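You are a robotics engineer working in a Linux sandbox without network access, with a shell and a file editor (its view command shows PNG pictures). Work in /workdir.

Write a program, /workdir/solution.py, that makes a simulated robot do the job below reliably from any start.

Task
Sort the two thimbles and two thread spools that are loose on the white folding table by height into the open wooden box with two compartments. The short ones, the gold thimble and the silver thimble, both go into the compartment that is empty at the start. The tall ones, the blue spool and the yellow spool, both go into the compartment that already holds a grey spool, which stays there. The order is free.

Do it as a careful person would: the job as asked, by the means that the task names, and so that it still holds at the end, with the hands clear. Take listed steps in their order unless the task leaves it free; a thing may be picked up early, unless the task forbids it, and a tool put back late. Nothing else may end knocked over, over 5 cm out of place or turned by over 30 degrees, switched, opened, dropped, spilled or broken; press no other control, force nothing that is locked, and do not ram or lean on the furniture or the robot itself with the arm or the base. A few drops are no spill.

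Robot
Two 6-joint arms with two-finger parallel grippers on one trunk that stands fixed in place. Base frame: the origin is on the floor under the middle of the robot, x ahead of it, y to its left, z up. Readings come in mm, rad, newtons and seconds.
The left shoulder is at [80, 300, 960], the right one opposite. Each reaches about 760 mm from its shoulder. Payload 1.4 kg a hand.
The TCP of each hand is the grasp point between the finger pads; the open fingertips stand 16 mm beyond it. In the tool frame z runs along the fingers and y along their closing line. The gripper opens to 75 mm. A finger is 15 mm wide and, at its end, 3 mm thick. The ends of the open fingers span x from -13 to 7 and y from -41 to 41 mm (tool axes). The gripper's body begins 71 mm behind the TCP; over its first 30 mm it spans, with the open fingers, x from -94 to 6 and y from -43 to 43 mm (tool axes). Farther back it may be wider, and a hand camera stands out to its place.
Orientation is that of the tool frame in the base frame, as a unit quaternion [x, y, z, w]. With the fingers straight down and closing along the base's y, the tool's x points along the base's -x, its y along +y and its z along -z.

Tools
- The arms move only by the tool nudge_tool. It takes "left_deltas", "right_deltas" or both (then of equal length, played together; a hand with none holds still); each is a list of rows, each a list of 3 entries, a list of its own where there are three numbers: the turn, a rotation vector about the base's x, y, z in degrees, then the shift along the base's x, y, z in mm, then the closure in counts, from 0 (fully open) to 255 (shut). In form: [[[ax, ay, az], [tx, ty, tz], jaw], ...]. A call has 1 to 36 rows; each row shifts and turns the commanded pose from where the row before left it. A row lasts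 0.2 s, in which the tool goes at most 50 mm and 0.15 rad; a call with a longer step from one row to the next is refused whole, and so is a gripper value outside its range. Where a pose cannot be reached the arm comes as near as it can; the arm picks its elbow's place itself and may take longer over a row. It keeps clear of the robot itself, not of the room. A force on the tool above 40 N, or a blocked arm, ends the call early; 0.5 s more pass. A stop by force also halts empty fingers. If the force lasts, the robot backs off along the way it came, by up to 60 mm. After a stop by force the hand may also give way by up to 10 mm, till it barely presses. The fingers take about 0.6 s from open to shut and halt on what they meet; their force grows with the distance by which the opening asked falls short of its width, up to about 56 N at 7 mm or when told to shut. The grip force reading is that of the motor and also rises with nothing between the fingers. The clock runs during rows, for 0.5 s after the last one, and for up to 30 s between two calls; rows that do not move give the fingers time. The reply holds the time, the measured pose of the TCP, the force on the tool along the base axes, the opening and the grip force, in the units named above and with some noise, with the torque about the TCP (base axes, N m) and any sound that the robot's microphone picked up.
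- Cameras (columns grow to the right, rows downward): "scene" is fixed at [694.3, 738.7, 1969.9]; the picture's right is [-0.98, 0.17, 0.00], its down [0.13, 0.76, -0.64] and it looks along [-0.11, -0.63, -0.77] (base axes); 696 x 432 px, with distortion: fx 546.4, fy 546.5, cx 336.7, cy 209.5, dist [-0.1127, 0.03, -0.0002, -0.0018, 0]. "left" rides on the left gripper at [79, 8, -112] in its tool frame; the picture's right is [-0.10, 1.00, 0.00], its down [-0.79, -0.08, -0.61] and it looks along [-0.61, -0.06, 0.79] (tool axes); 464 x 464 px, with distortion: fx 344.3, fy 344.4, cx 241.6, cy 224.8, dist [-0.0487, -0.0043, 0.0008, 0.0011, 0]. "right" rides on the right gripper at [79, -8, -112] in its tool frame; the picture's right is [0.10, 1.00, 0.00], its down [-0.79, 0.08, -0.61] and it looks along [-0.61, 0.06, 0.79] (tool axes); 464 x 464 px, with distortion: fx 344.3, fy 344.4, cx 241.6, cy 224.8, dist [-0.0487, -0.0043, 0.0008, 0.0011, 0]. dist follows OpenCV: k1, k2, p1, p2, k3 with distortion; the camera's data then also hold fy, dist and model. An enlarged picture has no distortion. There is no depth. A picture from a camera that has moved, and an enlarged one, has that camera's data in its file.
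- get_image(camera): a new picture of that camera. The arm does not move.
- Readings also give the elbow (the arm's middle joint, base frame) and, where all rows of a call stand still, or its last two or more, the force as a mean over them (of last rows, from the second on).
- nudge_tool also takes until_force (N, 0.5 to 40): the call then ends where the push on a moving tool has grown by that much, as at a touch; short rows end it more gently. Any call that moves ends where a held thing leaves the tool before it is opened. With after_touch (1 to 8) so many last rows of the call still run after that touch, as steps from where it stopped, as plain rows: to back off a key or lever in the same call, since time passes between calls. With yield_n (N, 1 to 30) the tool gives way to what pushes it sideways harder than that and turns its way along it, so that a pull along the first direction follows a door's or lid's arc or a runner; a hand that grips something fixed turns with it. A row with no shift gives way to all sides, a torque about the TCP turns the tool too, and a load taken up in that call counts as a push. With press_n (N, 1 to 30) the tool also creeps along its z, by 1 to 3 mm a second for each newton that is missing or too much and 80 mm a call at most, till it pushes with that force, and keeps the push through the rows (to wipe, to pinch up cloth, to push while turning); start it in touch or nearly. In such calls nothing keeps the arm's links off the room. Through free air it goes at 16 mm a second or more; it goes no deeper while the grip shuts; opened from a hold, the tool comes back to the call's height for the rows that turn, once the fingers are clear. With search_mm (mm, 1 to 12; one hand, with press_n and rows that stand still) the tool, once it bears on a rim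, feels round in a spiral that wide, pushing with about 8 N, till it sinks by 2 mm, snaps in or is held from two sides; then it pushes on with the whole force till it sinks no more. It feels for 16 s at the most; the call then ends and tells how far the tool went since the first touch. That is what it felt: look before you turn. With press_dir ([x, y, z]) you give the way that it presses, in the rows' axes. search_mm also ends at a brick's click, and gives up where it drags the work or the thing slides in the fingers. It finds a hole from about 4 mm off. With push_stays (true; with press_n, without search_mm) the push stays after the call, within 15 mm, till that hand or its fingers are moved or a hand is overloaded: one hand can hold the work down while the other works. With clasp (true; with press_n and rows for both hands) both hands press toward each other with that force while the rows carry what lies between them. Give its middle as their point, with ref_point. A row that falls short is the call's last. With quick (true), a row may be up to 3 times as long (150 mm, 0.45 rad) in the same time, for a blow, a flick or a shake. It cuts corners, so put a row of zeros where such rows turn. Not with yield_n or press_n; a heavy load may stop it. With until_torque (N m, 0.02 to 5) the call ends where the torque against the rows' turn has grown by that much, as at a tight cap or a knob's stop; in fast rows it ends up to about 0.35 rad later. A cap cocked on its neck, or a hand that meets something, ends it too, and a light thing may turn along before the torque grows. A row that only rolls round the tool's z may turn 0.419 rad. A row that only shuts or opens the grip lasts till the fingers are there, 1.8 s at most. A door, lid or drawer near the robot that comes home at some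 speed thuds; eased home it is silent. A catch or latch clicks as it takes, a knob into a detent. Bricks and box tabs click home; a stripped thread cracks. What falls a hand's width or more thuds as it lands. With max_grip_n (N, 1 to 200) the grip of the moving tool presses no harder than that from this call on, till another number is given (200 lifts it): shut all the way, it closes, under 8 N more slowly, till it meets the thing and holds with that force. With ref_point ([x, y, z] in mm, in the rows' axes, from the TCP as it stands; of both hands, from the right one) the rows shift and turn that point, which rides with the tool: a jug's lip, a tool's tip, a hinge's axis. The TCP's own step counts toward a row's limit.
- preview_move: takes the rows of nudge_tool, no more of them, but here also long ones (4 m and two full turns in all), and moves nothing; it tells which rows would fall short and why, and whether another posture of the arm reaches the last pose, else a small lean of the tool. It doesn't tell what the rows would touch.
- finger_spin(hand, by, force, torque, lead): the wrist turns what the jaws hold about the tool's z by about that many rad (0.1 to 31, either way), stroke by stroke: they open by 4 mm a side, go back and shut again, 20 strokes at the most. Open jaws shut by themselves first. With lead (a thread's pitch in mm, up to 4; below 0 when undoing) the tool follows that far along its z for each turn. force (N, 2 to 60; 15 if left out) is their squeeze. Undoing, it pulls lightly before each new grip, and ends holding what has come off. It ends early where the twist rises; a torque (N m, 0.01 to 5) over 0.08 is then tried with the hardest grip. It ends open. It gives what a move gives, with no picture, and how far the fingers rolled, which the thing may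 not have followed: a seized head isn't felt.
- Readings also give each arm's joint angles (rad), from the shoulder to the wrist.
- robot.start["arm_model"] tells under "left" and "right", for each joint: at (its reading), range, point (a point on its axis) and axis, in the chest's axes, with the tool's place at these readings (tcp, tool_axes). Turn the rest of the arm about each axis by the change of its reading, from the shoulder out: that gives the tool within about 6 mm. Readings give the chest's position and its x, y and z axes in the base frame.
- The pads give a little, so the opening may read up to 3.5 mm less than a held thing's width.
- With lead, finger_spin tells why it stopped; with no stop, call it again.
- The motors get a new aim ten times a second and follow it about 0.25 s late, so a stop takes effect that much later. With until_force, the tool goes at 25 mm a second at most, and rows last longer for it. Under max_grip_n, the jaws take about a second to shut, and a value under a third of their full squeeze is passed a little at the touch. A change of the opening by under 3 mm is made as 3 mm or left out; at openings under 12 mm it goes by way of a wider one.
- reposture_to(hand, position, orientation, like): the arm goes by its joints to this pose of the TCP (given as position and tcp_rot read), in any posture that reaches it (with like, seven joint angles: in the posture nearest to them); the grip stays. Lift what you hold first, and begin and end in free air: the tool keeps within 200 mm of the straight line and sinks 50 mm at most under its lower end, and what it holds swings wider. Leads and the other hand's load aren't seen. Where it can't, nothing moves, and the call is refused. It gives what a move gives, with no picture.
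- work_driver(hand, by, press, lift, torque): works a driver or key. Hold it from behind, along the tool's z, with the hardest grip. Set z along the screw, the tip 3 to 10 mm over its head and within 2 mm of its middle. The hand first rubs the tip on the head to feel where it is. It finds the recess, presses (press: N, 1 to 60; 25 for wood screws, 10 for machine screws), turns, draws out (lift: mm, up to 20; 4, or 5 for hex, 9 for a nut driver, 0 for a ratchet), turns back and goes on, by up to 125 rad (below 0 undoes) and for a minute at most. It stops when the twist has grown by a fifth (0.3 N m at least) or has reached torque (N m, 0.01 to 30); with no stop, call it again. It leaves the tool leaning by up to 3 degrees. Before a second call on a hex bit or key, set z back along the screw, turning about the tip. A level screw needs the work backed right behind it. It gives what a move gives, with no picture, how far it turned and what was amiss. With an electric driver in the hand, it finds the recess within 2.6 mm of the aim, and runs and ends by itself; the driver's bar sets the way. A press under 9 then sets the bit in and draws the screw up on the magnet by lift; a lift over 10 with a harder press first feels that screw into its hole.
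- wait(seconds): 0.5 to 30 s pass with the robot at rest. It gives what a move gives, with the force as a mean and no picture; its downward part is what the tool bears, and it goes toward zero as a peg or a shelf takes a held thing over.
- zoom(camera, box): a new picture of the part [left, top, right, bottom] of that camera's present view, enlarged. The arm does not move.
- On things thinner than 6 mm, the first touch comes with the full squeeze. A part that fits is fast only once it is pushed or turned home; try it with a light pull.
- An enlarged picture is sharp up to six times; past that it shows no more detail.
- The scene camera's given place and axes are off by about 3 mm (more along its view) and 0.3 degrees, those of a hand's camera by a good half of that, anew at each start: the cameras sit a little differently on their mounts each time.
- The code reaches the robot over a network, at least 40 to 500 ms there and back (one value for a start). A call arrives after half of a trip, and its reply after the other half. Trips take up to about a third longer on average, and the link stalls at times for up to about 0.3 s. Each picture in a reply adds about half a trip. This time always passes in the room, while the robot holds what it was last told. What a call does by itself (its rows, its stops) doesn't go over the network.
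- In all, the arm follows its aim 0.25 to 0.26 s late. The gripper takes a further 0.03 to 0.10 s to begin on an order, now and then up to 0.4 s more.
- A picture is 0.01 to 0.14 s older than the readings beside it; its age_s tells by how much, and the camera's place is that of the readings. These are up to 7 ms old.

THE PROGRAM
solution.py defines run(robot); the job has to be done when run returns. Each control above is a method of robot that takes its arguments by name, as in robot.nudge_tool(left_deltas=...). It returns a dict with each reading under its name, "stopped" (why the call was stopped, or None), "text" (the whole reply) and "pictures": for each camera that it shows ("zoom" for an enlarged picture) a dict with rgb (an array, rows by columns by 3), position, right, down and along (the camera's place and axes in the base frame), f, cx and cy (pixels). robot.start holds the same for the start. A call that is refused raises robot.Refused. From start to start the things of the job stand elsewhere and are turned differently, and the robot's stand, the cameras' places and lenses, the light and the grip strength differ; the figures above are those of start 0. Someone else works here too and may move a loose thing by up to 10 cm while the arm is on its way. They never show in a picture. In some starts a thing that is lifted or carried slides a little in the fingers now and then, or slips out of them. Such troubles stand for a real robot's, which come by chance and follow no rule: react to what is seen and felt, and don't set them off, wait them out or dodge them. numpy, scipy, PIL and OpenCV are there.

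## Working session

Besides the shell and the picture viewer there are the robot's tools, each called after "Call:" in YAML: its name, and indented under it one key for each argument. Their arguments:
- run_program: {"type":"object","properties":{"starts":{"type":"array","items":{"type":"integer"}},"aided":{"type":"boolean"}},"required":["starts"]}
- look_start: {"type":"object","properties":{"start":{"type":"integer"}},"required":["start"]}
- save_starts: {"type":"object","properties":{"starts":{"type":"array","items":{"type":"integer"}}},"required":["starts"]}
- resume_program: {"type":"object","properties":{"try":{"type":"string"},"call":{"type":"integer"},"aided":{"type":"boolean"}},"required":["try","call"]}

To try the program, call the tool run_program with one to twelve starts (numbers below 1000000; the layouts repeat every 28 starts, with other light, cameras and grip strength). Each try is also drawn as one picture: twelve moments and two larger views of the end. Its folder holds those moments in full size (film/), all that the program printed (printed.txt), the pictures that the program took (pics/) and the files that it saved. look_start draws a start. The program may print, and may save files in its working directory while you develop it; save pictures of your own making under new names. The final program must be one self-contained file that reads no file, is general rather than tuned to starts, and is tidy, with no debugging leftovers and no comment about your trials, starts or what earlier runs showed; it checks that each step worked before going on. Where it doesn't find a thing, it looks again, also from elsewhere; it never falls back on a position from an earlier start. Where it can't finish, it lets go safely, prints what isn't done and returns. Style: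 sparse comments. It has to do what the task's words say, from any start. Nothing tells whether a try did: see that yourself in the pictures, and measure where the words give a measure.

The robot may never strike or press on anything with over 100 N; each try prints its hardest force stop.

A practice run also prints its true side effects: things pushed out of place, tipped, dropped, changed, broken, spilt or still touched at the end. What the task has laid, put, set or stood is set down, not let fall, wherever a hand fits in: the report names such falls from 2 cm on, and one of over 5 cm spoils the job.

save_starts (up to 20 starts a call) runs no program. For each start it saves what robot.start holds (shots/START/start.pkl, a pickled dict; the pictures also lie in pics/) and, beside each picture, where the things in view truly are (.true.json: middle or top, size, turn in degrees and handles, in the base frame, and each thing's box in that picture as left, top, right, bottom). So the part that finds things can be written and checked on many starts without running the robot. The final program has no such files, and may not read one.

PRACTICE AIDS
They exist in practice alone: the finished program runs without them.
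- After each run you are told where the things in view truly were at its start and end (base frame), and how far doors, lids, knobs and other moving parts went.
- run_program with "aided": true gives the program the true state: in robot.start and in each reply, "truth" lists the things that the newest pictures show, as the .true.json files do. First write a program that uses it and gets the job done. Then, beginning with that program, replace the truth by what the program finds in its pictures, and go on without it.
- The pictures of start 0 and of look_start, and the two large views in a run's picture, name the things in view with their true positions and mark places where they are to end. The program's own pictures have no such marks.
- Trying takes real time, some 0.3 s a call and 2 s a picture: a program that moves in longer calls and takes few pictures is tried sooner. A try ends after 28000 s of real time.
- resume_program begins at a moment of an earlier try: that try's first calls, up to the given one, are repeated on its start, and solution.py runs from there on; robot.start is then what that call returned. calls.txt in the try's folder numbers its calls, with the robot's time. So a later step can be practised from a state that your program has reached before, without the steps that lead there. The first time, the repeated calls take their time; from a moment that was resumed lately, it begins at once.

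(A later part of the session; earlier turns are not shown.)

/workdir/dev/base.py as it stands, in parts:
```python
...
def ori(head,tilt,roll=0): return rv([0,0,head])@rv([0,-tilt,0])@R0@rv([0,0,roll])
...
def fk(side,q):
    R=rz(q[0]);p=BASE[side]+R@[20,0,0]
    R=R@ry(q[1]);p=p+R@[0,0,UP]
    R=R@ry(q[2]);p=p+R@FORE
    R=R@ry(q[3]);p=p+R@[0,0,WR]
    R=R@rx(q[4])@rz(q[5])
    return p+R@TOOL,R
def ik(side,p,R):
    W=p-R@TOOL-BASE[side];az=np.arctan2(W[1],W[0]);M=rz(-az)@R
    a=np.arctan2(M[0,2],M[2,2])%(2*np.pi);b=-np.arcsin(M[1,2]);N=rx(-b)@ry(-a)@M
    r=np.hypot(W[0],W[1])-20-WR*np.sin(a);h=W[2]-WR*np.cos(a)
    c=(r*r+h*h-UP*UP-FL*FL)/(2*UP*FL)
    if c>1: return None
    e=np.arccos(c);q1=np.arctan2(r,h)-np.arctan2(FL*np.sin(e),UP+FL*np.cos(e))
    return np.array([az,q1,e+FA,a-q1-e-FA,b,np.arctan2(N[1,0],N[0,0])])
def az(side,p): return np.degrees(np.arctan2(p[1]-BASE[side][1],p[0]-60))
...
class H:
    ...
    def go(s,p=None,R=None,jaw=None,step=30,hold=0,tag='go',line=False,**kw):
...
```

View /workdir/m0.png

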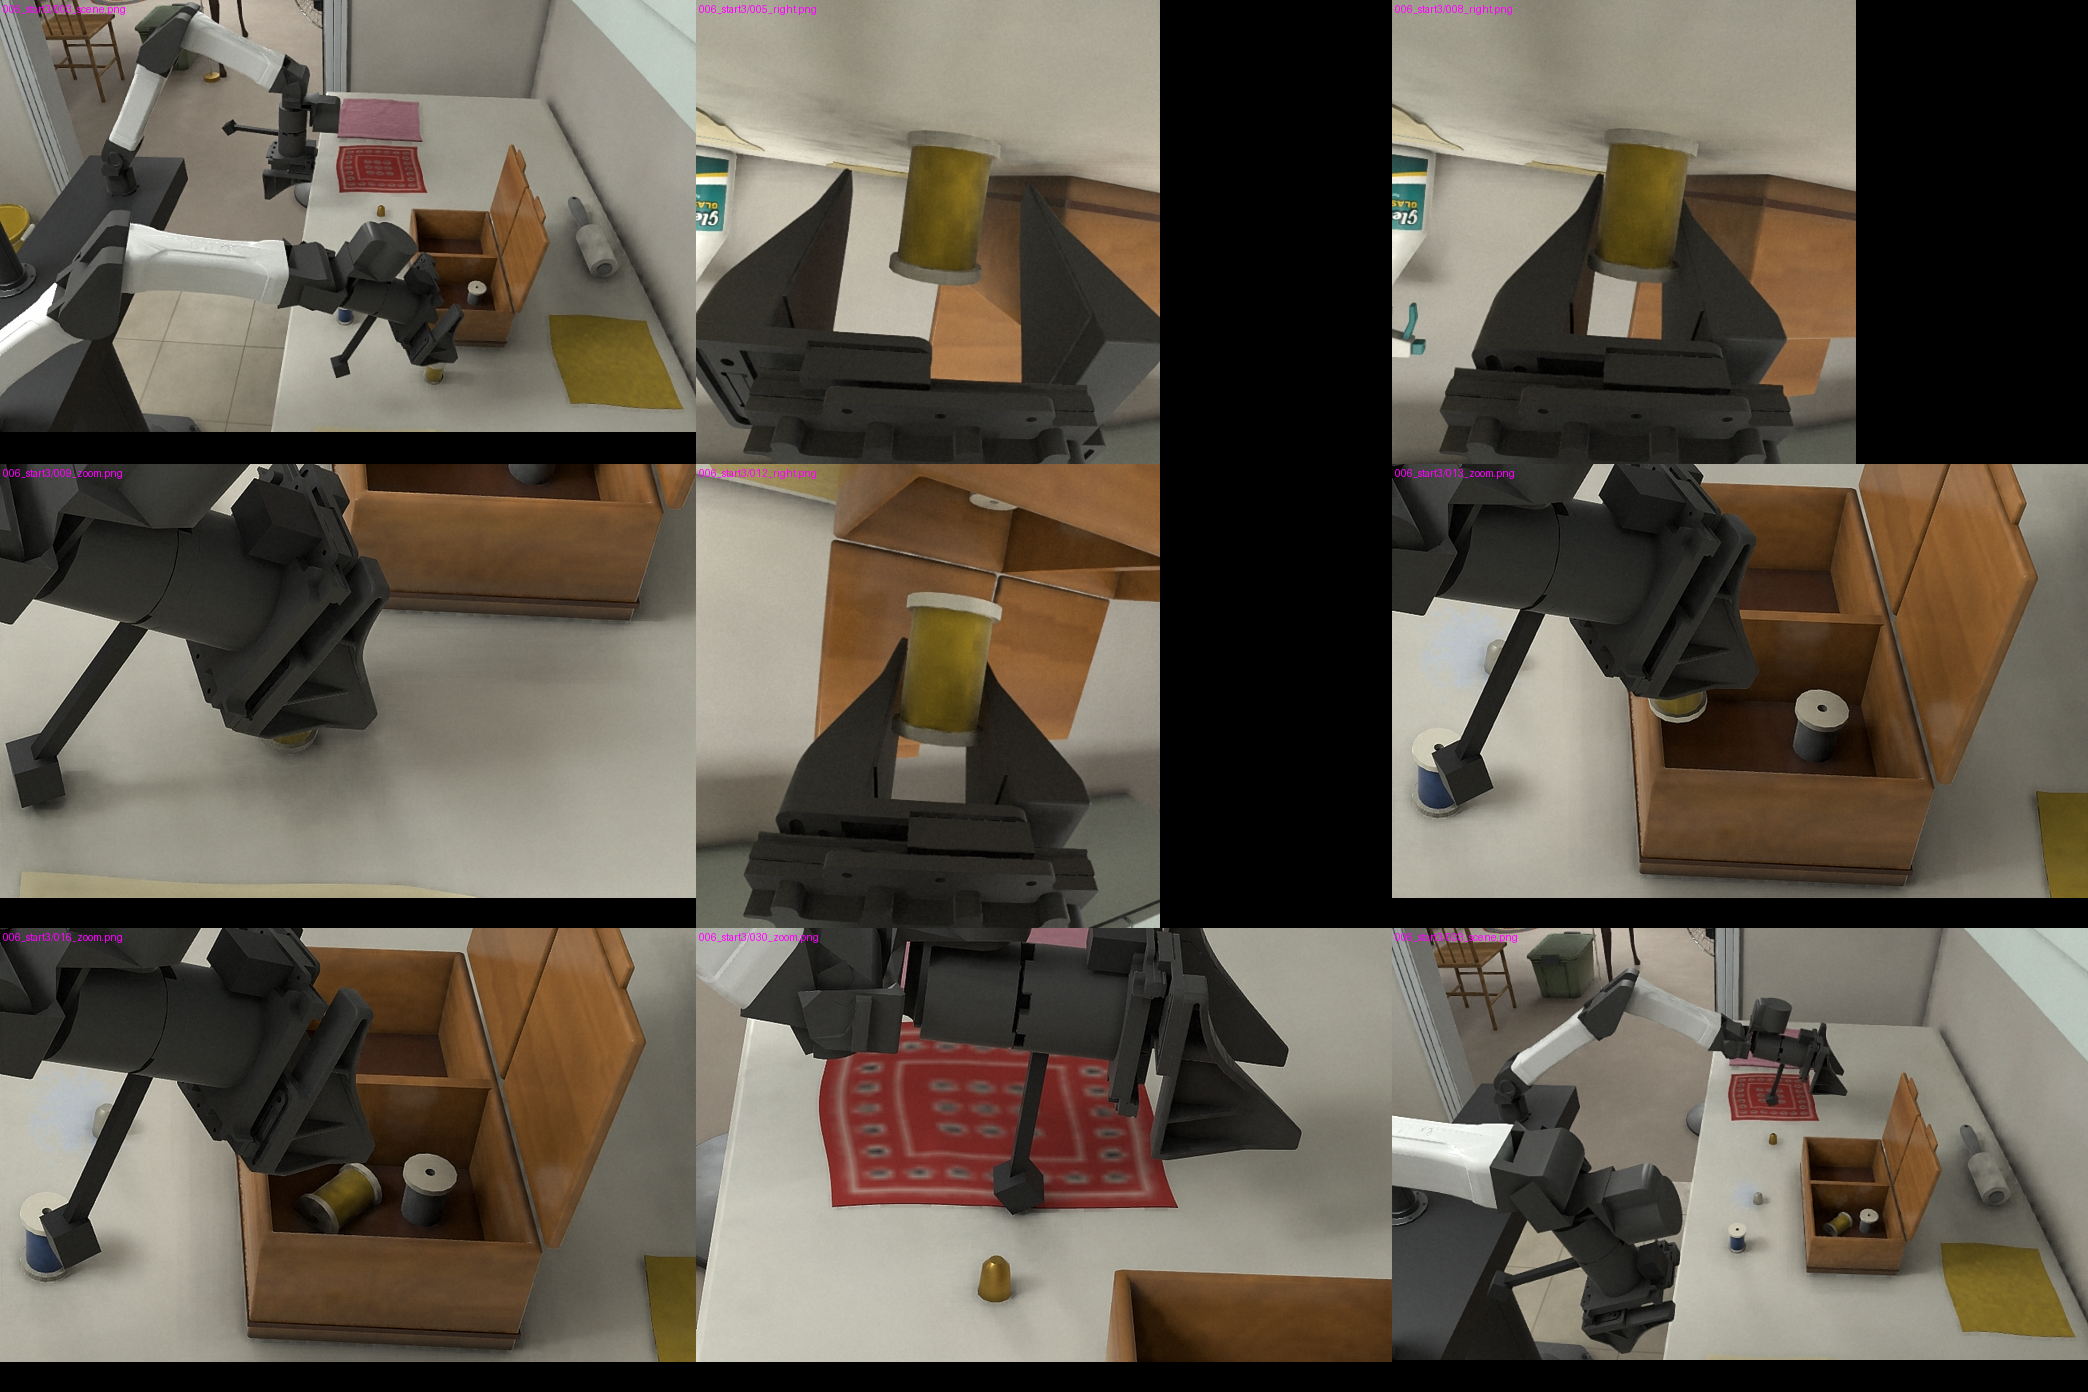

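```bash
cd /workdir; cat dev/base.py > solution.py; cat >> solution.py <<'E'
def run(robot):
    out=[]
    for side in('left','right'):
        A=H(robot,side)
        sg=1 if side=='left' else -1
        A.go([420,300*sg,1050],ori(0,30))
        P=np.array([600,200*sg,1000.]);A.go(P,ori(az(side,P),45),hold=1)
        q0=ik(side,A.p,A.R)
        def qread():
            j=np.array(A.last[side+'_joint angles'])
            return np.degrees(np.array([-sg*j[0],j[1],j[3],j[4],sg*(np.pi/2-j[5]),-sg*j[6]])-q0)
        def step(dq,n=1,hold=0,tag=''):
            qa=ik(side,A.p,A.R);qb=q0+np.radians(dq);rows=[];a,B0=A.p,A.R
            for i in range(1,n+1):
                b,B=fk(side,qa+(qb-qa)*i/n)
                rows.append([list(np.degrees(Rot.from_matrix(B@B0.T).as_rotvec())),list(b-a),0]);a,B0=b,B
            rows+=[[[0,0,0],[0,0,0],0]]*hold
            A.last=robot.nudge_tool(**{side+'_deltas':rows});A.p,A.R=a,B0
            out.append((side,tag,np.array(dq),qread()));print(side,tag,np.array(dq),qread(),'lag',qread()-dq,A.last['t'])
        for i in range(3):
            A.last=robot.wait(seconds=1.5);print('wait',qread())
        for v in [.3,.6,.9,1.2,1.5,1.8,2.1,2.4,2.1,1.8,1.5,1.2,.9,.6,.3,0,-.3,-.6,-.9]:
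            step(np.ones(6)*v,tag='all')
        for i in range(3):
            A.last=robot.wait(seconds=1.5);print('wait',qread())
        for v in (3,-3,3,-3):
            step(np.ones(6)*v,n=6,tag='big')
        for v in (2,-2):
            step(np.ones(6)*v,n=6,hold=3,tag='bighold')
        for v in (0,2,4,5,5.5,6,3,0):
            step(np.array([-2,v,-2,-2,-2,-2.]),n=3,tag='sh')
        A.go([420,300*sg,1050],ori(0,30))
E
```

```text
(no output)
```

Call:
run_program:
  starts: [3,13]
  aided: true

```text
start 3: the program ran to its end; ended at 109 s after 84 calls; force stops 0; side effects: none; picture: runs/007_start3/film.png
truly, at the start (base frame, mm): thimble middle [638.0, 264.0, 851.0], turned 79.0 degrees; thread spool middle [575.0, -30.0, 862.0], turned 68.0 degrees; thimble middle [609.0, 82.0, 851.0], turned -91.0 degrees; thread spool middle [746.0, -136.0, 862.0], turned -147.0 degrees; bandanna middle [635.0, 442.0, 841.0], its own corners [[743.0, 347.0, 841.0], [732.0, 544.0, 841.0], [534.0, 533.0, 841.0], [545.0, 336.0, 841.0]], 100% lying open; pillow slip middle [717.0, -370.0, 841.0], its own corners [[901.0, -509.0, 841.0], [903.0, -246.0, 841.0], [541.0, -237.0, 841.0], [538.0, -500.0, 843.0]], 100% lying open; folding table clothespin drawer middle [685.0, 500.0, 734.0], slid to 0.0 (shut 0.0, open 320.0); folding table odd sock drawer middle [685.0, -500.0, 734.0], slid to 0.0 (shut 0.0, open 320.0); folding table mending drawer middle [685.0, 0.0, 734.0], slid to 0.0 (shut 0.0, open 320.0); mending box middle [767.0, 50.0, 882.0], turned -90.0 degrees
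truly, at the end (base frame, mm): thimble middle [638.0, 264.0, 851.0], turned 79.0 degrees; thread spool middle [575.0, -30.0, 862.0], turned 68.0 degrees; thimble middle [609.0, 82.0, 851.0], turned -91.0 degrees; thread spool middle [746.0, -136.0, 862.0], turned -147.0 degrees; bandanna middle [635.0, 442.0, 841.0], its own corners [[743.0, 347.0, 841.0], [732.0, 544.0, 841.0], [534.0, 533.0, 841.0], [545.0, 336.0, 841.0]], 100% lying open; pillow slip middle [717.0, -370.0, 841.0], its own corners [[901.0, -509.0, 841.0], [903.0, -246.0, 841.0], [541.0, -237.0, 841.0], [538.0, -500.0, 843.0]], 100% lying open; folding table clothespin drawer middle [685.0, 500.0, 734.0], slid to 0.0 (shut 0.0, open 320.0)
truly, parts that move: folding table clothespin drawer slides from 0 (shut) to 320 (open) mm: 0 at the start, 0 to 0 on the way, 0 at the end; folding table odd sock drawer slides from 0 (shut) to 320 (open) mm: 0 at the start, 0 to 0 on the way, 0 at the end; folding table mending drawer slides from 0 (shut) to 320 (open) mm: 0 at the start, 0 to 0 on the way, 0 at the end; mending box left lid turns from 0 (shut) to 94 (open) degrees: 94 at the start, 94 to 94 on the way, 94 at the end; mending box right lid turns from 0 (shut) to 94 (open) degrees: 94 at the start, 94 to 94 on the way, 94 at the end
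 0.3 0.3 0.3 0.3 0.3] [0.68 1.32 0.58 0.85 0.7  0.69] lag [0.38 1.02 0.28 0.55 0.4  0.39] 76.2
right all [0. 0. 0. 0. 0. 0.] [0.28 1.03 0.35 0.45 0.41 0.57] lag [0.28 1.03 0.35 0.45 0.41 0.57] 77.0
right all [-0.3 -0.3 -0.3 -0.3 -0.3 -0.3] [ 0.11  0.8  -0.34  0.45  0.18  0.11] lag [ 0.41  1.1  -0.04  0.75  0.48  0.41] 77.7
right all [-0.6 -0.6 -0.6 -0.6 -0.6 -0.6] [-0.41  0.34 -0.63 -0.07 -0.5  -0.29] lag [ 0.19  0.94 -0.03  0.53  0.1   0.31] 78.5
right all [-0.9 -0.9 -0.9 -0.9 -0.9 -0.9] [-0.46  0.23 -0.97 -0.18 -0.5  -0.4 ] lag [ 0.44  1.13 -0.07  0.72  0.4   0.5 ] 79.2
wait [-0.46  0.23 -0.97 -0.18 -0.5  -0.29]
wait [-0.46  0.23 -0.97 -0.18 -0.5  -0.29]
wait [-0.46  0.23 -0.97 -0.18 -0.5  -0.29]
right big [3. 3. 3. 3. 3. 3.] [2.8  2.29 2.47 2.85 2.88 2.92] lag [-0.2  -0.71 -0.53 -0.15 -0.12 -0.08] 87.2
right big [-3. -3. -3. -3. -3. -3.] [-2.7  -2.01 -2.98 -2.25 -2.39 -2.52] lag [0.3  0.99 0.02 0.75 0.61 0.48] 89.0
right big [3. 3. 3. 3. 3. 3.] [2.8  2.29 2.75 2.62 2.7  2.69] lag [-0.2  -0.71 -0.25 -0.38 -0.3  -0.31] 90.7
right big [-3. -3. -3. -3. -3. -3.] [-2.7  -2.18 -2.23 -2.93 -2.68 -2.52] lag [0.3  0.82 0.77 0.07 0.32 0.48] 92.6
right bighold [2. 2. 2. 2. 2. 2.] [1.71 1.49 1.43 1.82 1.62 1.49] lag [-0.29 -0.51 -0.57 -0.18 -0.38 -0.51] 94.9
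right bighold [-2. -2. -2. -2. -2. -2.] [-1.61 -1.09 -1.54 -1.56 -1.59 -1.6 ] lag [0.39 0.91 0.46 0.44 0.41 0.4 ] 97.3
right sh [-2.  0. -2. -2. -2. -2.] [-1.61 -0.57 -1.66 -2.19 -1.59 -1.6 ] lag [ 0.39 -0.57  0.34 -0.19  0.41  0.4 ] 98.4
right sh [-2.  2. -2. -2. -2. -2.] [-1.67  1.2  -1.77 -2.19 -1.71 -1.6 ] lag [ 0.33 -0.8   0.23 -0.19  0.29  0.4 ] 99.6
right sh [-2.  4. -2. -2. -2. -2.] [-1.9   3.32 -1.66 -2.36 -1.88 -1.72] lag [ 0.1  -0.68  0.34 -0.36  0.12  0.28] 100.7
right sh [-2.  5. -2. -2. -2. -2.] [-1.78  4.41 -1.77 -2.25 -1.88 -1.78] lag [ 0.22 -0.59  0.23 -0.25  0.12  0.22] 101.9
right sh [-2.   5.5 -2.  -2.  -2.  -2. ] [-1.9   4.7  -1.77 -2.25 -1.99 -1.78] lag [ 0.1  -0.8   0.23 -0.25  0.01  0.22] 103.0
right sh [-2.  6. -2. -2. -2. -2.] [-1.78  5.33 -1.77 -2.19 -1.99 -1.78] lag [ 0.22 -0.67  0.23 -0.19  0.01  0.22] 104.2
right sh [-2.  3. -2. -2. -2. -2.] [-1.78  4.12 -2.06 -1.85 -1.88 -1.78] lag [ 0.22  1.12 -0.06  0.15  0.12  0.22] 105.4
right sh [-2.  0. -2. -2. -2. -2.] [-1.78  1.09 -2.46 -1.67 -1.88 -1.78] lag [ 0.22  1.09 -0.46  0.33  0.12  0.22] 106.5
go right cmd [ 420. -300. 1050.] err [ 4.6  3.1 -0.1] dq [ 0.56  0.54 -0.38 -0.65  0.13 -0.07] F [2.7, 1.3, 1.0] w 75.0 0.0 t 108.7 None []

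start 13: the program ran to its end; ended at 109 s after 84 calls; force stops 0; side effects: none; picture: runs/007_start13/film.png
truly, at the start (base frame, mm): thimble middle [761.0, 289.0, 851.0], turned 5.0 degrees; thread spool middle [625.0, 39.0, 862.0], turned 13.0 degrees; thimble middle [650.0, 185.0, 851.0], turned -107.0 degrees; thread spool middle [685.0, -116.0, 862.0], turned 50.0 degrees; bandanna middle [635.0, 492.0, 841.0], its own corners [[743.0, 397.0, 841.0], [732.0, 594.0, 841.0], [534.0, 583.0, 841.0], [545.0, 386.0, 841.0]], 100% lying open; pillow slip middle [717.0, -320.0, 841.0], its own corners [[901.0, -459.0, 841.0], [903.0, -196.0, 841.0], [541.0, -187.0, 841.0], [538.0, -450.0, 843.0]], 100% lying open; folding table odd sock drawer middle [685.0, -450.0, 734.0], slid to 0.0 (shut 0.0, open 320.0); folding table mending drawer middle [685.0, 50.0, 734.0], slid to 0.0 (shut 0.0, open 320.0); folding table clothespin drawer middle [685.0, 550.0, 734.0], slid to 0.0 (shut 0.0, open 320.0); mending box middle [777.0, 100.0, 882.0], turned -90.0 degrees
truly, at the end (base frame, mm): thimble middle [761.0, 289.0, 851.0], turned 5.0 degrees; thread spool middle [625.0, 39.0, 862.0], turned 13.0 degrees; thimble middle [650.0, 185.0, 851.0], turned -107.0 degrees; thread spool middle [685.0, -116.0, 862.0], turned 50.0 degrees; pillow slip middle [717.0, -320.0, 841.0], its own corners [[901.0, -459.0, 841.0], [903.0, -196.0, 841.0], [541.0, -187.0, 841.0], [538.0, -450.0, 843.0]], 100% lying open; bandanna middle [635.0, 492.0, 841.0], its own corners [[743.0, 397.0, 841.0], [732.0, 594.0, 841.0], [534.0, 583.0, 841.0], [545.0, 386.0, 841.0]], 100% lying open; folding table odd sock drawer middle [685.0, -450.0, 734.0], slid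 to 0.0 (shut 0.0, open 320.0); mending box middle [777.0, 100.0, 882.0], turned -90.0 degrees
truly, parts that move: folding table odd sock drawer slides from 0 (shut) to 320 (open) mm: 0 at the start, 0 to 0 on the way, 0 at the end; folding table mending drawer slides from 0 (shut) to 320 (open) mm: 0 at the start, 0 to 0 on the way, 0 at the end; folding table clothespin drawer slides from 0 (shut) to 320 (open) mm: 0 at the start, 0 to 0 on the way, 0 at the end; mending box left lid turns from 0 (shut) to 94 (open) degrees: 94 at the start, 94 to 94 on the way, 94 at the end; mending box right lid turns from 0 (shut) to 94 (open) degrees: 94 at the start, 94 to 94 on the way, 94 at the end; spray bottle trigger turns from 0 (shut) to 20 (open) degrees: -0 at the start, -0 to -0 on the way, -0 at the end
l [0.3 0.3 0.3 0.3 0.3 0.3] [0.39 1.2  0.58 0.73 0.3  0.52] lag [ 0.09  0.9   0.28  0.43 -0.    0.22] 76.2
right all [0. 0. 0. 0. 0. 0.] [0.11 1.03 0.06 0.33 0.18 0.52] lag [0.11 1.03 0.06 0.33 0.18 0.52] 76.9
right all [-0.3 -0.3 -0.3 -0.3 -0.3 -0.3] [-0.29  0.92 -0.34  0.33 -0.22  0.11] lag [ 0.01  1.22 -0.04  0.63  0.08  0.41] 77.7
right all [-0.6 -0.6 -0.6 -0.6 -0.6 -0.6] [-0.41  0.23 -0.63 -0.36 -0.39 -0.29] lag [ 0.19  0.83 -0.03  0.24  0.21  0.31] 78.4
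right all [-0.9 -0.9 -0.9 -0.9 -0.9 -0.9] [-0.69 -0.   -0.86 -0.64 -0.68 -0.57] lag [0.21 0.9  0.04 0.26 0.22 0.33] 79.3
wait [-0.69 -0.   -0.86 -0.64 -0.68 -0.57]
wait [-0.69 -0.   -0.86 -0.64 -0.68 -0.57]
wait [-0.69 -0.   -0.86 -0.64 -0.68 -0.57]
right big [3. 3. 3. 3. 3. 3.] [2.8  2.52 2.47 3.02 2.48 2.69] lag [-0.2  -0.48 -0.53  0.02 -0.52 -0.31] 87.2
right big [-3. -3. -3. -3. -3. -3.] [-2.81 -1.89 -2.86 -2.36 -2.68 -2.58] lag [0.19 1.11 0.14 0.64 0.32 0.42] 88.9
right big [3. 3. 3. 3. 3. 3.] [3.03 2.52 2.35 2.74 2.88 2.69] lag [ 0.03 -0.48 -0.65 -0.26 -0.12 -0.31] 90.7
right big [-3. -3. -3. -3. -3. -3.] [-2.81 -2.01 -2.98 -2.19 -2.68 -2.81] lag [0.19 0.99 0.02 0.81 0.32 0.19] 92.4
right bighold [2. 2. 2. 2. 2. 2.] [1.88 1.49 1.32 1.76 1.79 1.72] lag [-0.12 -0.51 -0.68 -0.24 -0.21 -0.28] 94.8
right bighold [-2. -2. -2. -2. -2. -2.] [-1.9  -0.98 -2.06 -1.85 -1.82 -1.38] lag [ 0.1   1.02 -0.06  0.15  0.18  0.62] 97.2
right sh [-2.  0. -2. -2. -2. -2.] [-1.78 -0.46 -2.17 -1.85 -1.71 -1.72] lag [ 0.22 -0.46 -0.17  0.15  0.29  0.28] 98.3
right sh [-2.  2. -2. -2. -2. -2.] [-1.78  1.32 -1.95 -2.19 -1.82 -1.72] lag [ 0.22 -0.68  0.05 -0.19  0.18  0.28] 99.5
right sh [-2.  4. -2. -2. -2. -2.] [-1.67  3.49 -1.77 -2.19 -1.82 -1.78] lag [ 0.33 -0.51  0.23 -0.19  0.18  0.22] 100.6
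right sh [-2.  5. -2. -2. -2. -2.] [-1.9   4.81 -2.35 -1.79 -1.82 -1.89] lag [ 0.1  -0.19 -0.35  0.21  0.18  0.11] 101.9
right sh [-2.   5.5 -2.  -2.  -2.  -2. ] [-1.78  4.81 -2.17 -1.85 -1.82 -1.78] lag [ 0.22 -0.69 -0.17  0.15  0.18  0.22] 103.0
right sh [-2.  6. -2. -2. -2. -2.] [-1.78  5.33 -2.06 -1.96 -1.82 -1.89] lag [ 0.22 -0.67 -0.06  0.04  0.18  0.11] 104.2
right sh [-2.  3. -2. -2. -2. -2.] [-1.9   4.01 -1.95 -1.85 -1.82 -1.89] lag [0.1  1.01 0.05 0.15 0.18 0.11] 105.3
right sh [-2.  0. -2. -2. -2. -2.] [-1.9   0.8  -1.95 -1.96 -1.82 -1.78] lag [0.1  0.8  0.05 0.04 0.18 0.22] 106.5
go right cmd [ 420. -300. 1050.] err [ 4.3  2.1 -0.8] dq [ 0.31  0.78 -0.6  -0.31 -0.01  0.08] F [7.0, 0.6, 3.5] w 75.0 0.0 t 108.6 None []
```

```bash
cd /workdir; head -45 runs/007_start3/printed.txt; echo; head -45 runs/007_start13/printed.txt | cut -c1-150
```

```text
go left cmd [ 420.  300. 1050.] err [-2.7  0.3 -3.9] dq [ 0.05  0.76 -0.42  1.28  0.05  0.16] F [2.9, 1.2, 0.6] w 75.0 0.1 t 1.8 None []
go left cmd [ 600.  200. 1000.] err [-2.3  1.8  2.6] dq [ 0.16 -0.53  0.18  0.47  0.06 -0.04] F [-6.6, 1.7, -1.7] w 75.0 0.1 t 4.1 None []
wait [ 0.18 -0.46  0.17  0.45 -0.01 -0.11]
wait [ 0.18 -0.46  0.17  0.45 -0.01 -0.11]
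wait [ 0.18 -0.46  0.17  0.45 -0.01 -0.11]
left all [0.3 0.3 0.3 0.3 0.3 0.3] [ 0.41 -0.46  0.17  0.22  0.27  0.17] lag [ 0.11 -0.76 -0.13 -0.08 -0.03 -0.13] 11.0
left all [0.6 0.6 0.6 0.6 0.6 0.6] [ 0.41 -0.17  0.63  0.22  0.27  0.17] lag [-0.19 -0.77  0.03 -0.38 -0.33 -0.43] 11.8
left all [0.9 0.9 0.9 0.9 0.9 0.9] [0.58 0.4  0.86 1.13 0.5  0.69] lag [-0.32 -0.5  -0.04  0.23 -0.4  -0.21] 12.5
left all [1.2 1.2 1.2 1.2 1.2 1.2] [0.98 0.51 1.32 0.96 1.08 0.97] lag [-0.22 -0.69  0.12 -0.24 -0.12 -0.23] 13.4
left all [1.5 1.5 1.5 1.5 1.5 1.5] [1.21 0.69 1.32 1.36 1.08 1.09] lag [-0.29 -0.81 -0.18 -0.14 -0.42 -0.41] 14.2
left all [1.8 1.8 1.8 1.8 1.8 1.8] [1.5  1.32 1.43 1.94 1.59 1.6 ] lag [-0.3  -0.48 -0.37  0.14 -0.21 -0.2 ] 14.9
left all [2.1 2.1 2.1 2.1 2.1 2.1] [1.9  1.43 1.66 1.82 1.88 1.72] lag [-0.2  -0.67 -0.44 -0.28 -0.22 -0.38] 15.7
left all [2.4 2.4 2.4 2.4 2.4 2.4] [2.07 1.72 2.07 2.16 2.11 2.29] lag [-0.33 -0.68 -0.33 -0.24 -0.29 -0.11] 16.4
left all [2.1 2.1 2.1 2.1 2.1 2.1] [2.01 1.6  2.07 2.22 1.99 2.18] lag [-0.09 -0.5  -0.03  0.12 -0.11  0.08] 17.2
left all [1.8 1.8 1.8 1.8 1.8 1.8] [1.9  1.72 1.72 2.16 1.99 1.72] lag [ 0.1  -0.08 -0.08  0.36  0.19 -0.08] 17.9
left all [1.5 1.5 1.5 1.5 1.5 1.5] [1.67 1.72 1.32 2.16 1.88 1.78] lag [ 0.17  0.22 -0.18  0.66  0.38  0.28] 18.7
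left all [1.2 1.2 1.2 1.2 1.2 1.2] [1.27 1.6  1.26 1.94 1.19 1.32] lag [ 0.07  0.4   0.06  0.74 -0.01  0.12] 19.5
left all [0.9 0.9 0.9 0.9 0.9 0.9] [1.09 1.6  0.86 1.36 1.19 1.2 ] lag [ 0.19  0.7  -0.04  0.46  0.29  0.3 ] 20.2
left all [0.6 0.6 0.6 0.6 0.6 0.6] [0.87 1.49 0.63 0.96 0.91 0.57] lag [ 0.27  0.89  0.03  0.36  0.31 -0.03] 21.0
left all [0.3 0.3 0.3 0.3 0.3 0.3] [0.69 1.32 0.23 0.73 0.91 0.52] lag [ 0.39  1.02 -0.07  0.43  0.61  0.22] 21.8
left all [0. 0. 0. 0. 0. 0.] [ 0.29  1.03 -0.17  0.73  0.39  0.11] lag [ 0.29  1.03 -0.17  0.73  0.39  0.11] 22.5
left all [-0.3 -0.3 -0.3 -0.3 -0.3 -0.3] [ 0.01  0.51 -0.23  0.04  0.27  0.  ] lag [0.31 0.81 0.07 0.34 0.57 0.3 ] 23.3
left all [-0.6 -0.6 -0.6 -0.6 -0.6 -0.6] [-0.28  0.34 -0.34 -0.24 -0.01 -0.4 ] lag [0.32 0.94 0.26 0.36 0.59 0.2 ] 24.0
left all [-0.9 -0.9 -0.9 -0.9 -0.9 -0.9] [-0.8   0.11 -0.97 -0.36 -0.7  -0.8 ] lag [ 0.1   1.01 -0.07  0.54  0.2   0.1 ] 24.8
wait [-0.8   0.11 -0.97 -0.36 -0.7  -0.8 ]
wait [-0.8   0.11 -0.97 -0.36 -0.7  -0.8 ]
wait [-0.8   0.11 -0.97 -0.36 -0.7  -0.8 ]
left big [3. 3. 3. 3. 3. 3.] [2.81 2.29 2.92 2.85 2.8  2.92] lag [-0.19 -0.71 -0.08 -0.15 -0.2  -0.08] 32.7
left big [-3. -3. -3. -3. -3. -3.] [-2.8  -2.01 -2.75 -2.36 -2.59 -2.69] lag [0.2  0.99 0.25 0.64 0.41 0.31] 34.5
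left big [3. 3. 3. 3. 3. 3.] [2.81 2.23 2.64 2.22 2.68 2.81] lag [-0.19 -0.77 -0.36 -0.78 -0.32 -0.19] 36.4
left big [-3. -3. -3. -3. -3. -3.] [-2.69 -2.01 -3.03 -2.36 -2.48 -2.69] lag [ 0.31  0.99 -0.03  0.64  0.52  0.31] 38.1
left bighold [2. 2. 2. 2. 2. 2.] [1.67 1.32 1.84 1.76 1.48 1.78] lag [-0.33 -0.68 -0.16 -0.24 -0.52 -0.22] 40.5
left bighold [-2. -2. -2. -2. -2. -2.] [-1.83 -0.98 -1.83 -1.39 -1.62 -1.89] lag [0.17 1.02 0.17 0.61 0.38 0.11] 42.8
left sh [-2.  0. -2. -2. -2. -2.] [-1.83 -0.69 -1.83 -1.96 -1.67 -1.89] lag [ 0.17 -0.69  0.17  0.04  0.33  0.11] 44.0
left sh [-2.  2. -2. -2. -2. -2.] [-1.83  1.09 -1.66 -2.25 -1.62 -1.89] lag [ 0.17 -0.91  0.34 -0.25  0.38  0.11] 45.1
left sh [-2.  4. -2. -2. -2. -2.] [-1.83  2.92 -1.54 -2.36 -1.62 -1.89] lag [ 0.17 -1.08  0.46 -0.36  0.38  0.11] 46.3
left sh [-2.  5. -2. -2. -2. -2.] [-1.83  4.01 -1.43 -2.48 -1.62 -1.89] lag [ 0.17 -0.99  0.57 -0.48  0.38  0.11] 47.5
left sh [-2.   5.5 -2.  -2.  -2.  -2. ] [-1.83  4.53 -1.43 -2.36 -1.62 -1.89] lag [ 0.17 -0.97  0.57 -0.36  0.38  0.11] 48.6
left sh [-2.  6. -2. -2. -2. -2.] [-1.83  5.33 -1.66 -2.08 -1.62 -1.89] lag [ 0.17 -0.67  0.34 -0.08  0.38  0.11] 49.8
left sh [-2.  3. -2. -2. -2. -2.] [-1.83  3.72 -1.77 -2.08 -1.62 -1.89] lag [ 0.17  0.72  0.23 -0.08  0.38  0.11] 50.9
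left sh [-2.  0. -2. -2. -2. -2.] [-1.83  1.03 -1.95 -1.96 -1.62 -1.89] lag [0.17 1.03 0.05 0.04 0.38 0.11] 52.1
go left cmd [ 420.  300. 1050.] err [ 3.4 -0.1 -1. ] dq [-0.08  0.79 -0.63 -0.06 -0.18 -0.15] F [6.1, -0.6, 3.7] w 75.0 0.1 t 54.2 None []
go right cmd [ 420. -300. 1050.] err [ 0.3  0.6 -4.9] dq [ 0.11  0.82 -0.06  0.28 -0.   -0.13] F [-0.2, 0.0, -3.7] w 75.0 0.0 t 56.0 None []
go right cmd [ 600. -200. 1000.] err [-2.1 -2.3  2.9] dq [-0.18 -0.45 -0.05  0.66  0.08  0.1 ] F [-7.1, -1.6, -1.4] w 75.0 0.2 t 58.3 None []
wait [-0.18 -0.4  -0.05  0.62  0.01  0.11]

go left cmd [ 420.  300. 1050.] err [ 0.2 -0.5 -6.1] dq [-0.03  0.74  0.3  -0.    0.15  0.17] F [0.4, -0.2, -1.7] w 75.0 0.2 t 1.8 None []
go left cmd [ 600.  200. 1000.] err [-3.8  2.8  0.7] dq [ 0.27 -0.51  0.29  0.83  0.17 -0.  ] F [-6.2, 1.4, -1.7] w 75.0 0.0 t 4.1 None []
wait [ 0.18 -0.57  0.35  0.73  0.1   0.11]
wait [ 0.18 -0.57  0.35  0.73  0.1   0.11]
wait [ 0.18 -0.57  0.35  0.73  0.1   0.11]
left all [0.3 0.3 0.3 0.3 0.3 0.3] [ 0.41 -0.17  0.46  0.45  0.22  0.29] lag [ 0.11 -0.47  0.16  0.15 -0.08 -0.01] 11.2
left all [0.6 0.6 0.6 0.6 0.6 0.6] [ 0.41 -0.06  0.58  0.45  0.22  0.17] lag [-0.19 -0.66 -0.02 -0.15 -0.38 -0.43] 12.0
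left all [0.9 0.9 0.9 0.9 0.9 0.9] [ 0.58 -0.06  1.15  0.45  0.62  0.52] lag [-0.32 -0.96  0.25 -0.45 -0.28 -0.38] 12.7
left all [1.2 1.2 1.2 1.2 1.2 1.2] [1.09 0.51 1.26 1.13 1.08 0.8 ] lag [-0.11 -0.69  0.06 -0.07 -0.12 -0.4 ] 13.5
left all [1.5 1.5 1.5 1.5 1.5 1.5] [1.27 0.69 1.43 1.13 1.42 1.2 ] lag [-0.23 -0.81 -0.07 -0.37 -0.08 -0.3 ] 14.3
left all [1.8 1.8 1.8 1.8 1.8 1.8] [1.38 1.43 1.72 2.22 1.48 1.32] lag [-0.42 -0.37 -0.08  0.42 -0.32 -0.48] 15.1
left all [2.1 2.1 2.1 2.1 2.1 2.1] [1.9  1.6  1.84 2.22 1.82 2.01] lag [-0.2  -0.5  -0.26  0.12 -0.28 -0.09] 15.8
left all [2.4 2.4 2.4 2.4 2.4 2.4] [2.07 1.89 2.07 2.51 1.82 1.89] lag [-0.33 -0.51 -0.33  0.11 -0.58 -0.51] 16.6
left all [2.1 2.1 2.1 2.1 2.1 2.1] [2.01 1.89 2.07 2.51 1.82 2.01] lag [-0.09 -0.21 -0.03  0.41 -0.28 -0.09] 17.4
left all [1.8 1.8 1.8 1.8 1.8 1.8] [1.9  1.89 1.72 2.05 1.82 2.01] lag [ 0.1   0.09 -0.08  0.25  0.02  0.21] 18.1
left all [1.5 1.5 1.5 1.5 1.5 1.5] [1.78 2.   1.43 2.16 1.82 1.89] lag [ 0.28  0.5  -0.07  0.66  0.32  0.39] 19.0
left all [1.2 1.2 1.2 1.2 1.2 1.2] [1.38 1.89 1.15 1.82 1.42 1.49] lag [ 0.18  0.69 -0.05  0.62  0.22  0.29] 19.7
left all [0.9 0.9 0.9 0.9 0.9 0.9] [1.21 1.89 1.15 1.42 1.42 1.38] lag [0.31 0.99 0.25 0.52 0.52 0.48] 20.5
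left all [0.6 0.6 0.6 0.6 0.6 0.6] [0.87 1.43 0.98 0.96 1.02 0.97] lag [0.27 0.83 0.38 0.36 0.42 0.37] 21.2
left all [0.3 0.3 0.3 0.3 0.3 0.3] [0.58 1.43 0.35 1.02 0.79 0.52] lag [0.28 1.13 0.05 0.72 0.49 0.22] 22.0
left all [0. 0. 0. 0. 0. 0.] [0.29 0.69 0.35 0.16 0.5  0.11] lag [0.29 0.69 0.35 0.16 0.5  0.11] 22.8
left all [-0.3 -0.3 -0.3 -0.3 -0.3 -0.3] [ 0.01  0.51 -0.17  0.04  0.1   0.11] lag [0.31 0.81 0.13 0.34 0.4  0.41] 23.5
left all [-0.6 -0.6 -0.6 -0.6 -0.6 -0.6] [-0.39  0.23 -0.23 -0.36 -0.18 -0.4 ] lag [0.21 0.83 0.37 0.24 0.42 0.2 ] 24.3
left all [-0.9 -0.9 -0.9 -0.9 -0.9 -0.9] [-0.51  0.11 -0.74 -0.47 -0.53 -0.52] lag [0.39 1.01 0.16 0.43 0.37 0.38] 25.1
wait [-0.62  0.11 -0.74 -0.47 -0.58 -0.52]
wait [-0.62  0.11 -0.74 -0.47 -0.58 -0.52]
wait [-0.62  0.11 -0.74 -0.47 -0.58 -0.52]
left big [3. 3. 3. 3. 3. 3.] [2.81 2.23 2.75 2.62 2.62 2.58] lag [-0.19 -0.77 -0.25 -0.38 -0.38 -0.42] 33.0
left big [-3. -3. -3. -3. -3. -3.] [-2.69 -2.29 -2.17 -2.59 -2.42 -2.69] lag [0.31 0.71 0.83 0.41 0.58 0.31] 34.8
left big [3. 3. 3. 3. 3. 3.] [2.81 2.   3.15 2.22 2.8  2.52] lag [-0.19 -1.    0.15 -0.78 -0.2  -0.48] 36.5
left big [-3. -3. -3. -3. -3. -3.] [-2.69 -1.78 -2.98 -2.08 -2.48 -2.69] lag [0.31 1.22 0.02 0.92 0.52 0.31] 38.3
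left bighold [2. 2. 2. 2. 2. 2.] [1.9  1.43 1.32 1.82 1.82 1.78] lag [-0.1  -0.57 -0.68 -0.18 -0.18 -0.22] 40.6
left bighold [-2. -2. -2. -2. -2. -2.] [-1.71 -1.09 -1.43 -1.44 -1.62 -1.6 ] lag [0.29 0.91 0.57 0.56 0.38 0.4 ] 43.0
left sh [-2.  0. -2. -2. -2. -2.] [-1.83 -0.86 -1.66 -1.96 -1.79 -1.89] lag [ 0.17 -0.86  0.34  0.04  0.21  0.11] 44.1
left sh [-2.  2. -2. -2. -2. -2.] [-1.83  1.2  -1.54 -2.08 -1.67 -1.89] lag [ 0.17 -0.8   0.46 -0.08  0.33  0.11] 45.3
left sh [-2.  4. -2. -2. -2. -2.] [-1.83  3.44 -1.77 -1.79 -1.79 -1.89] lag [ 0.17 -0.56  0.23  0.21  0.21  0.11] 46.5
left sh [-2.  5. -2. -2. -2. -2.] [-1.88  4.3  -1.77 -1.96 -1.9  -1.89] lag [ 0.12 -0.7   0.23  0.04  0.1   0.11] 47.7
left sh [-2.   5.5 -2.  -2.  -2.  -2. ] [-1.83  4.7  -1.66 -2.19 -1.79 -1.78] lag [ 0.17 -0.8   0.34 -0.19  0.21  0.22] 48.9
left sh [-2.  6. -2. -2. -2. -2.] [-1.83  5.33 -1.77 -1.96 -1.9  -1.89] lag [ 0.17 -0.67  0.23  0.04  0.1   0.11] 50.0
left sh [-2.  3. -2. -2. -2. -2.] [-1.83  4.24 -1.83 -1.96 -1.9  -1.89] lag [0.17 1.24 0.17 0.04 0.1  0.11] 51.2
left sh [-2.  0. -2. -2. -2. -2.] [-1.88  0.69 -1.83 -2.19 -1.9  -1.89] lag [ 0.12  0.69  0.17 -0.19  0.1   0.11] 52.3
go left cmd [ 420.  300. 1050.] err [ 2.9 -0.6 -1.2] dq [-0.11  0.46 -0.16 -0.43 -0.08 -0.2 ] F [7.3, -0.7, 4.2] w 75.0 0.1 t 54.5 None []
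go right cmd [ 420. -300. 1050.] err [-2.  -0.7 -5.5] dq [-0.    0.28  0.65  0.11  0.19 -0.17] F [-1.8, -1.0, -2.0] w 75.0 0.1 t 56.2 None []
go right cmd [ 600. -200. 1000.] err [-3.4 -2.5  1.2] dq [-0.24 -0.49  0.2   0.8  -0.14  0.02] F [-7.4, -1.6, -2.3] w 75.0 0.2 t 58.6 None []
wait [-0.29 -0.46  0.23  0.73 -0.22 -0.  ]
```

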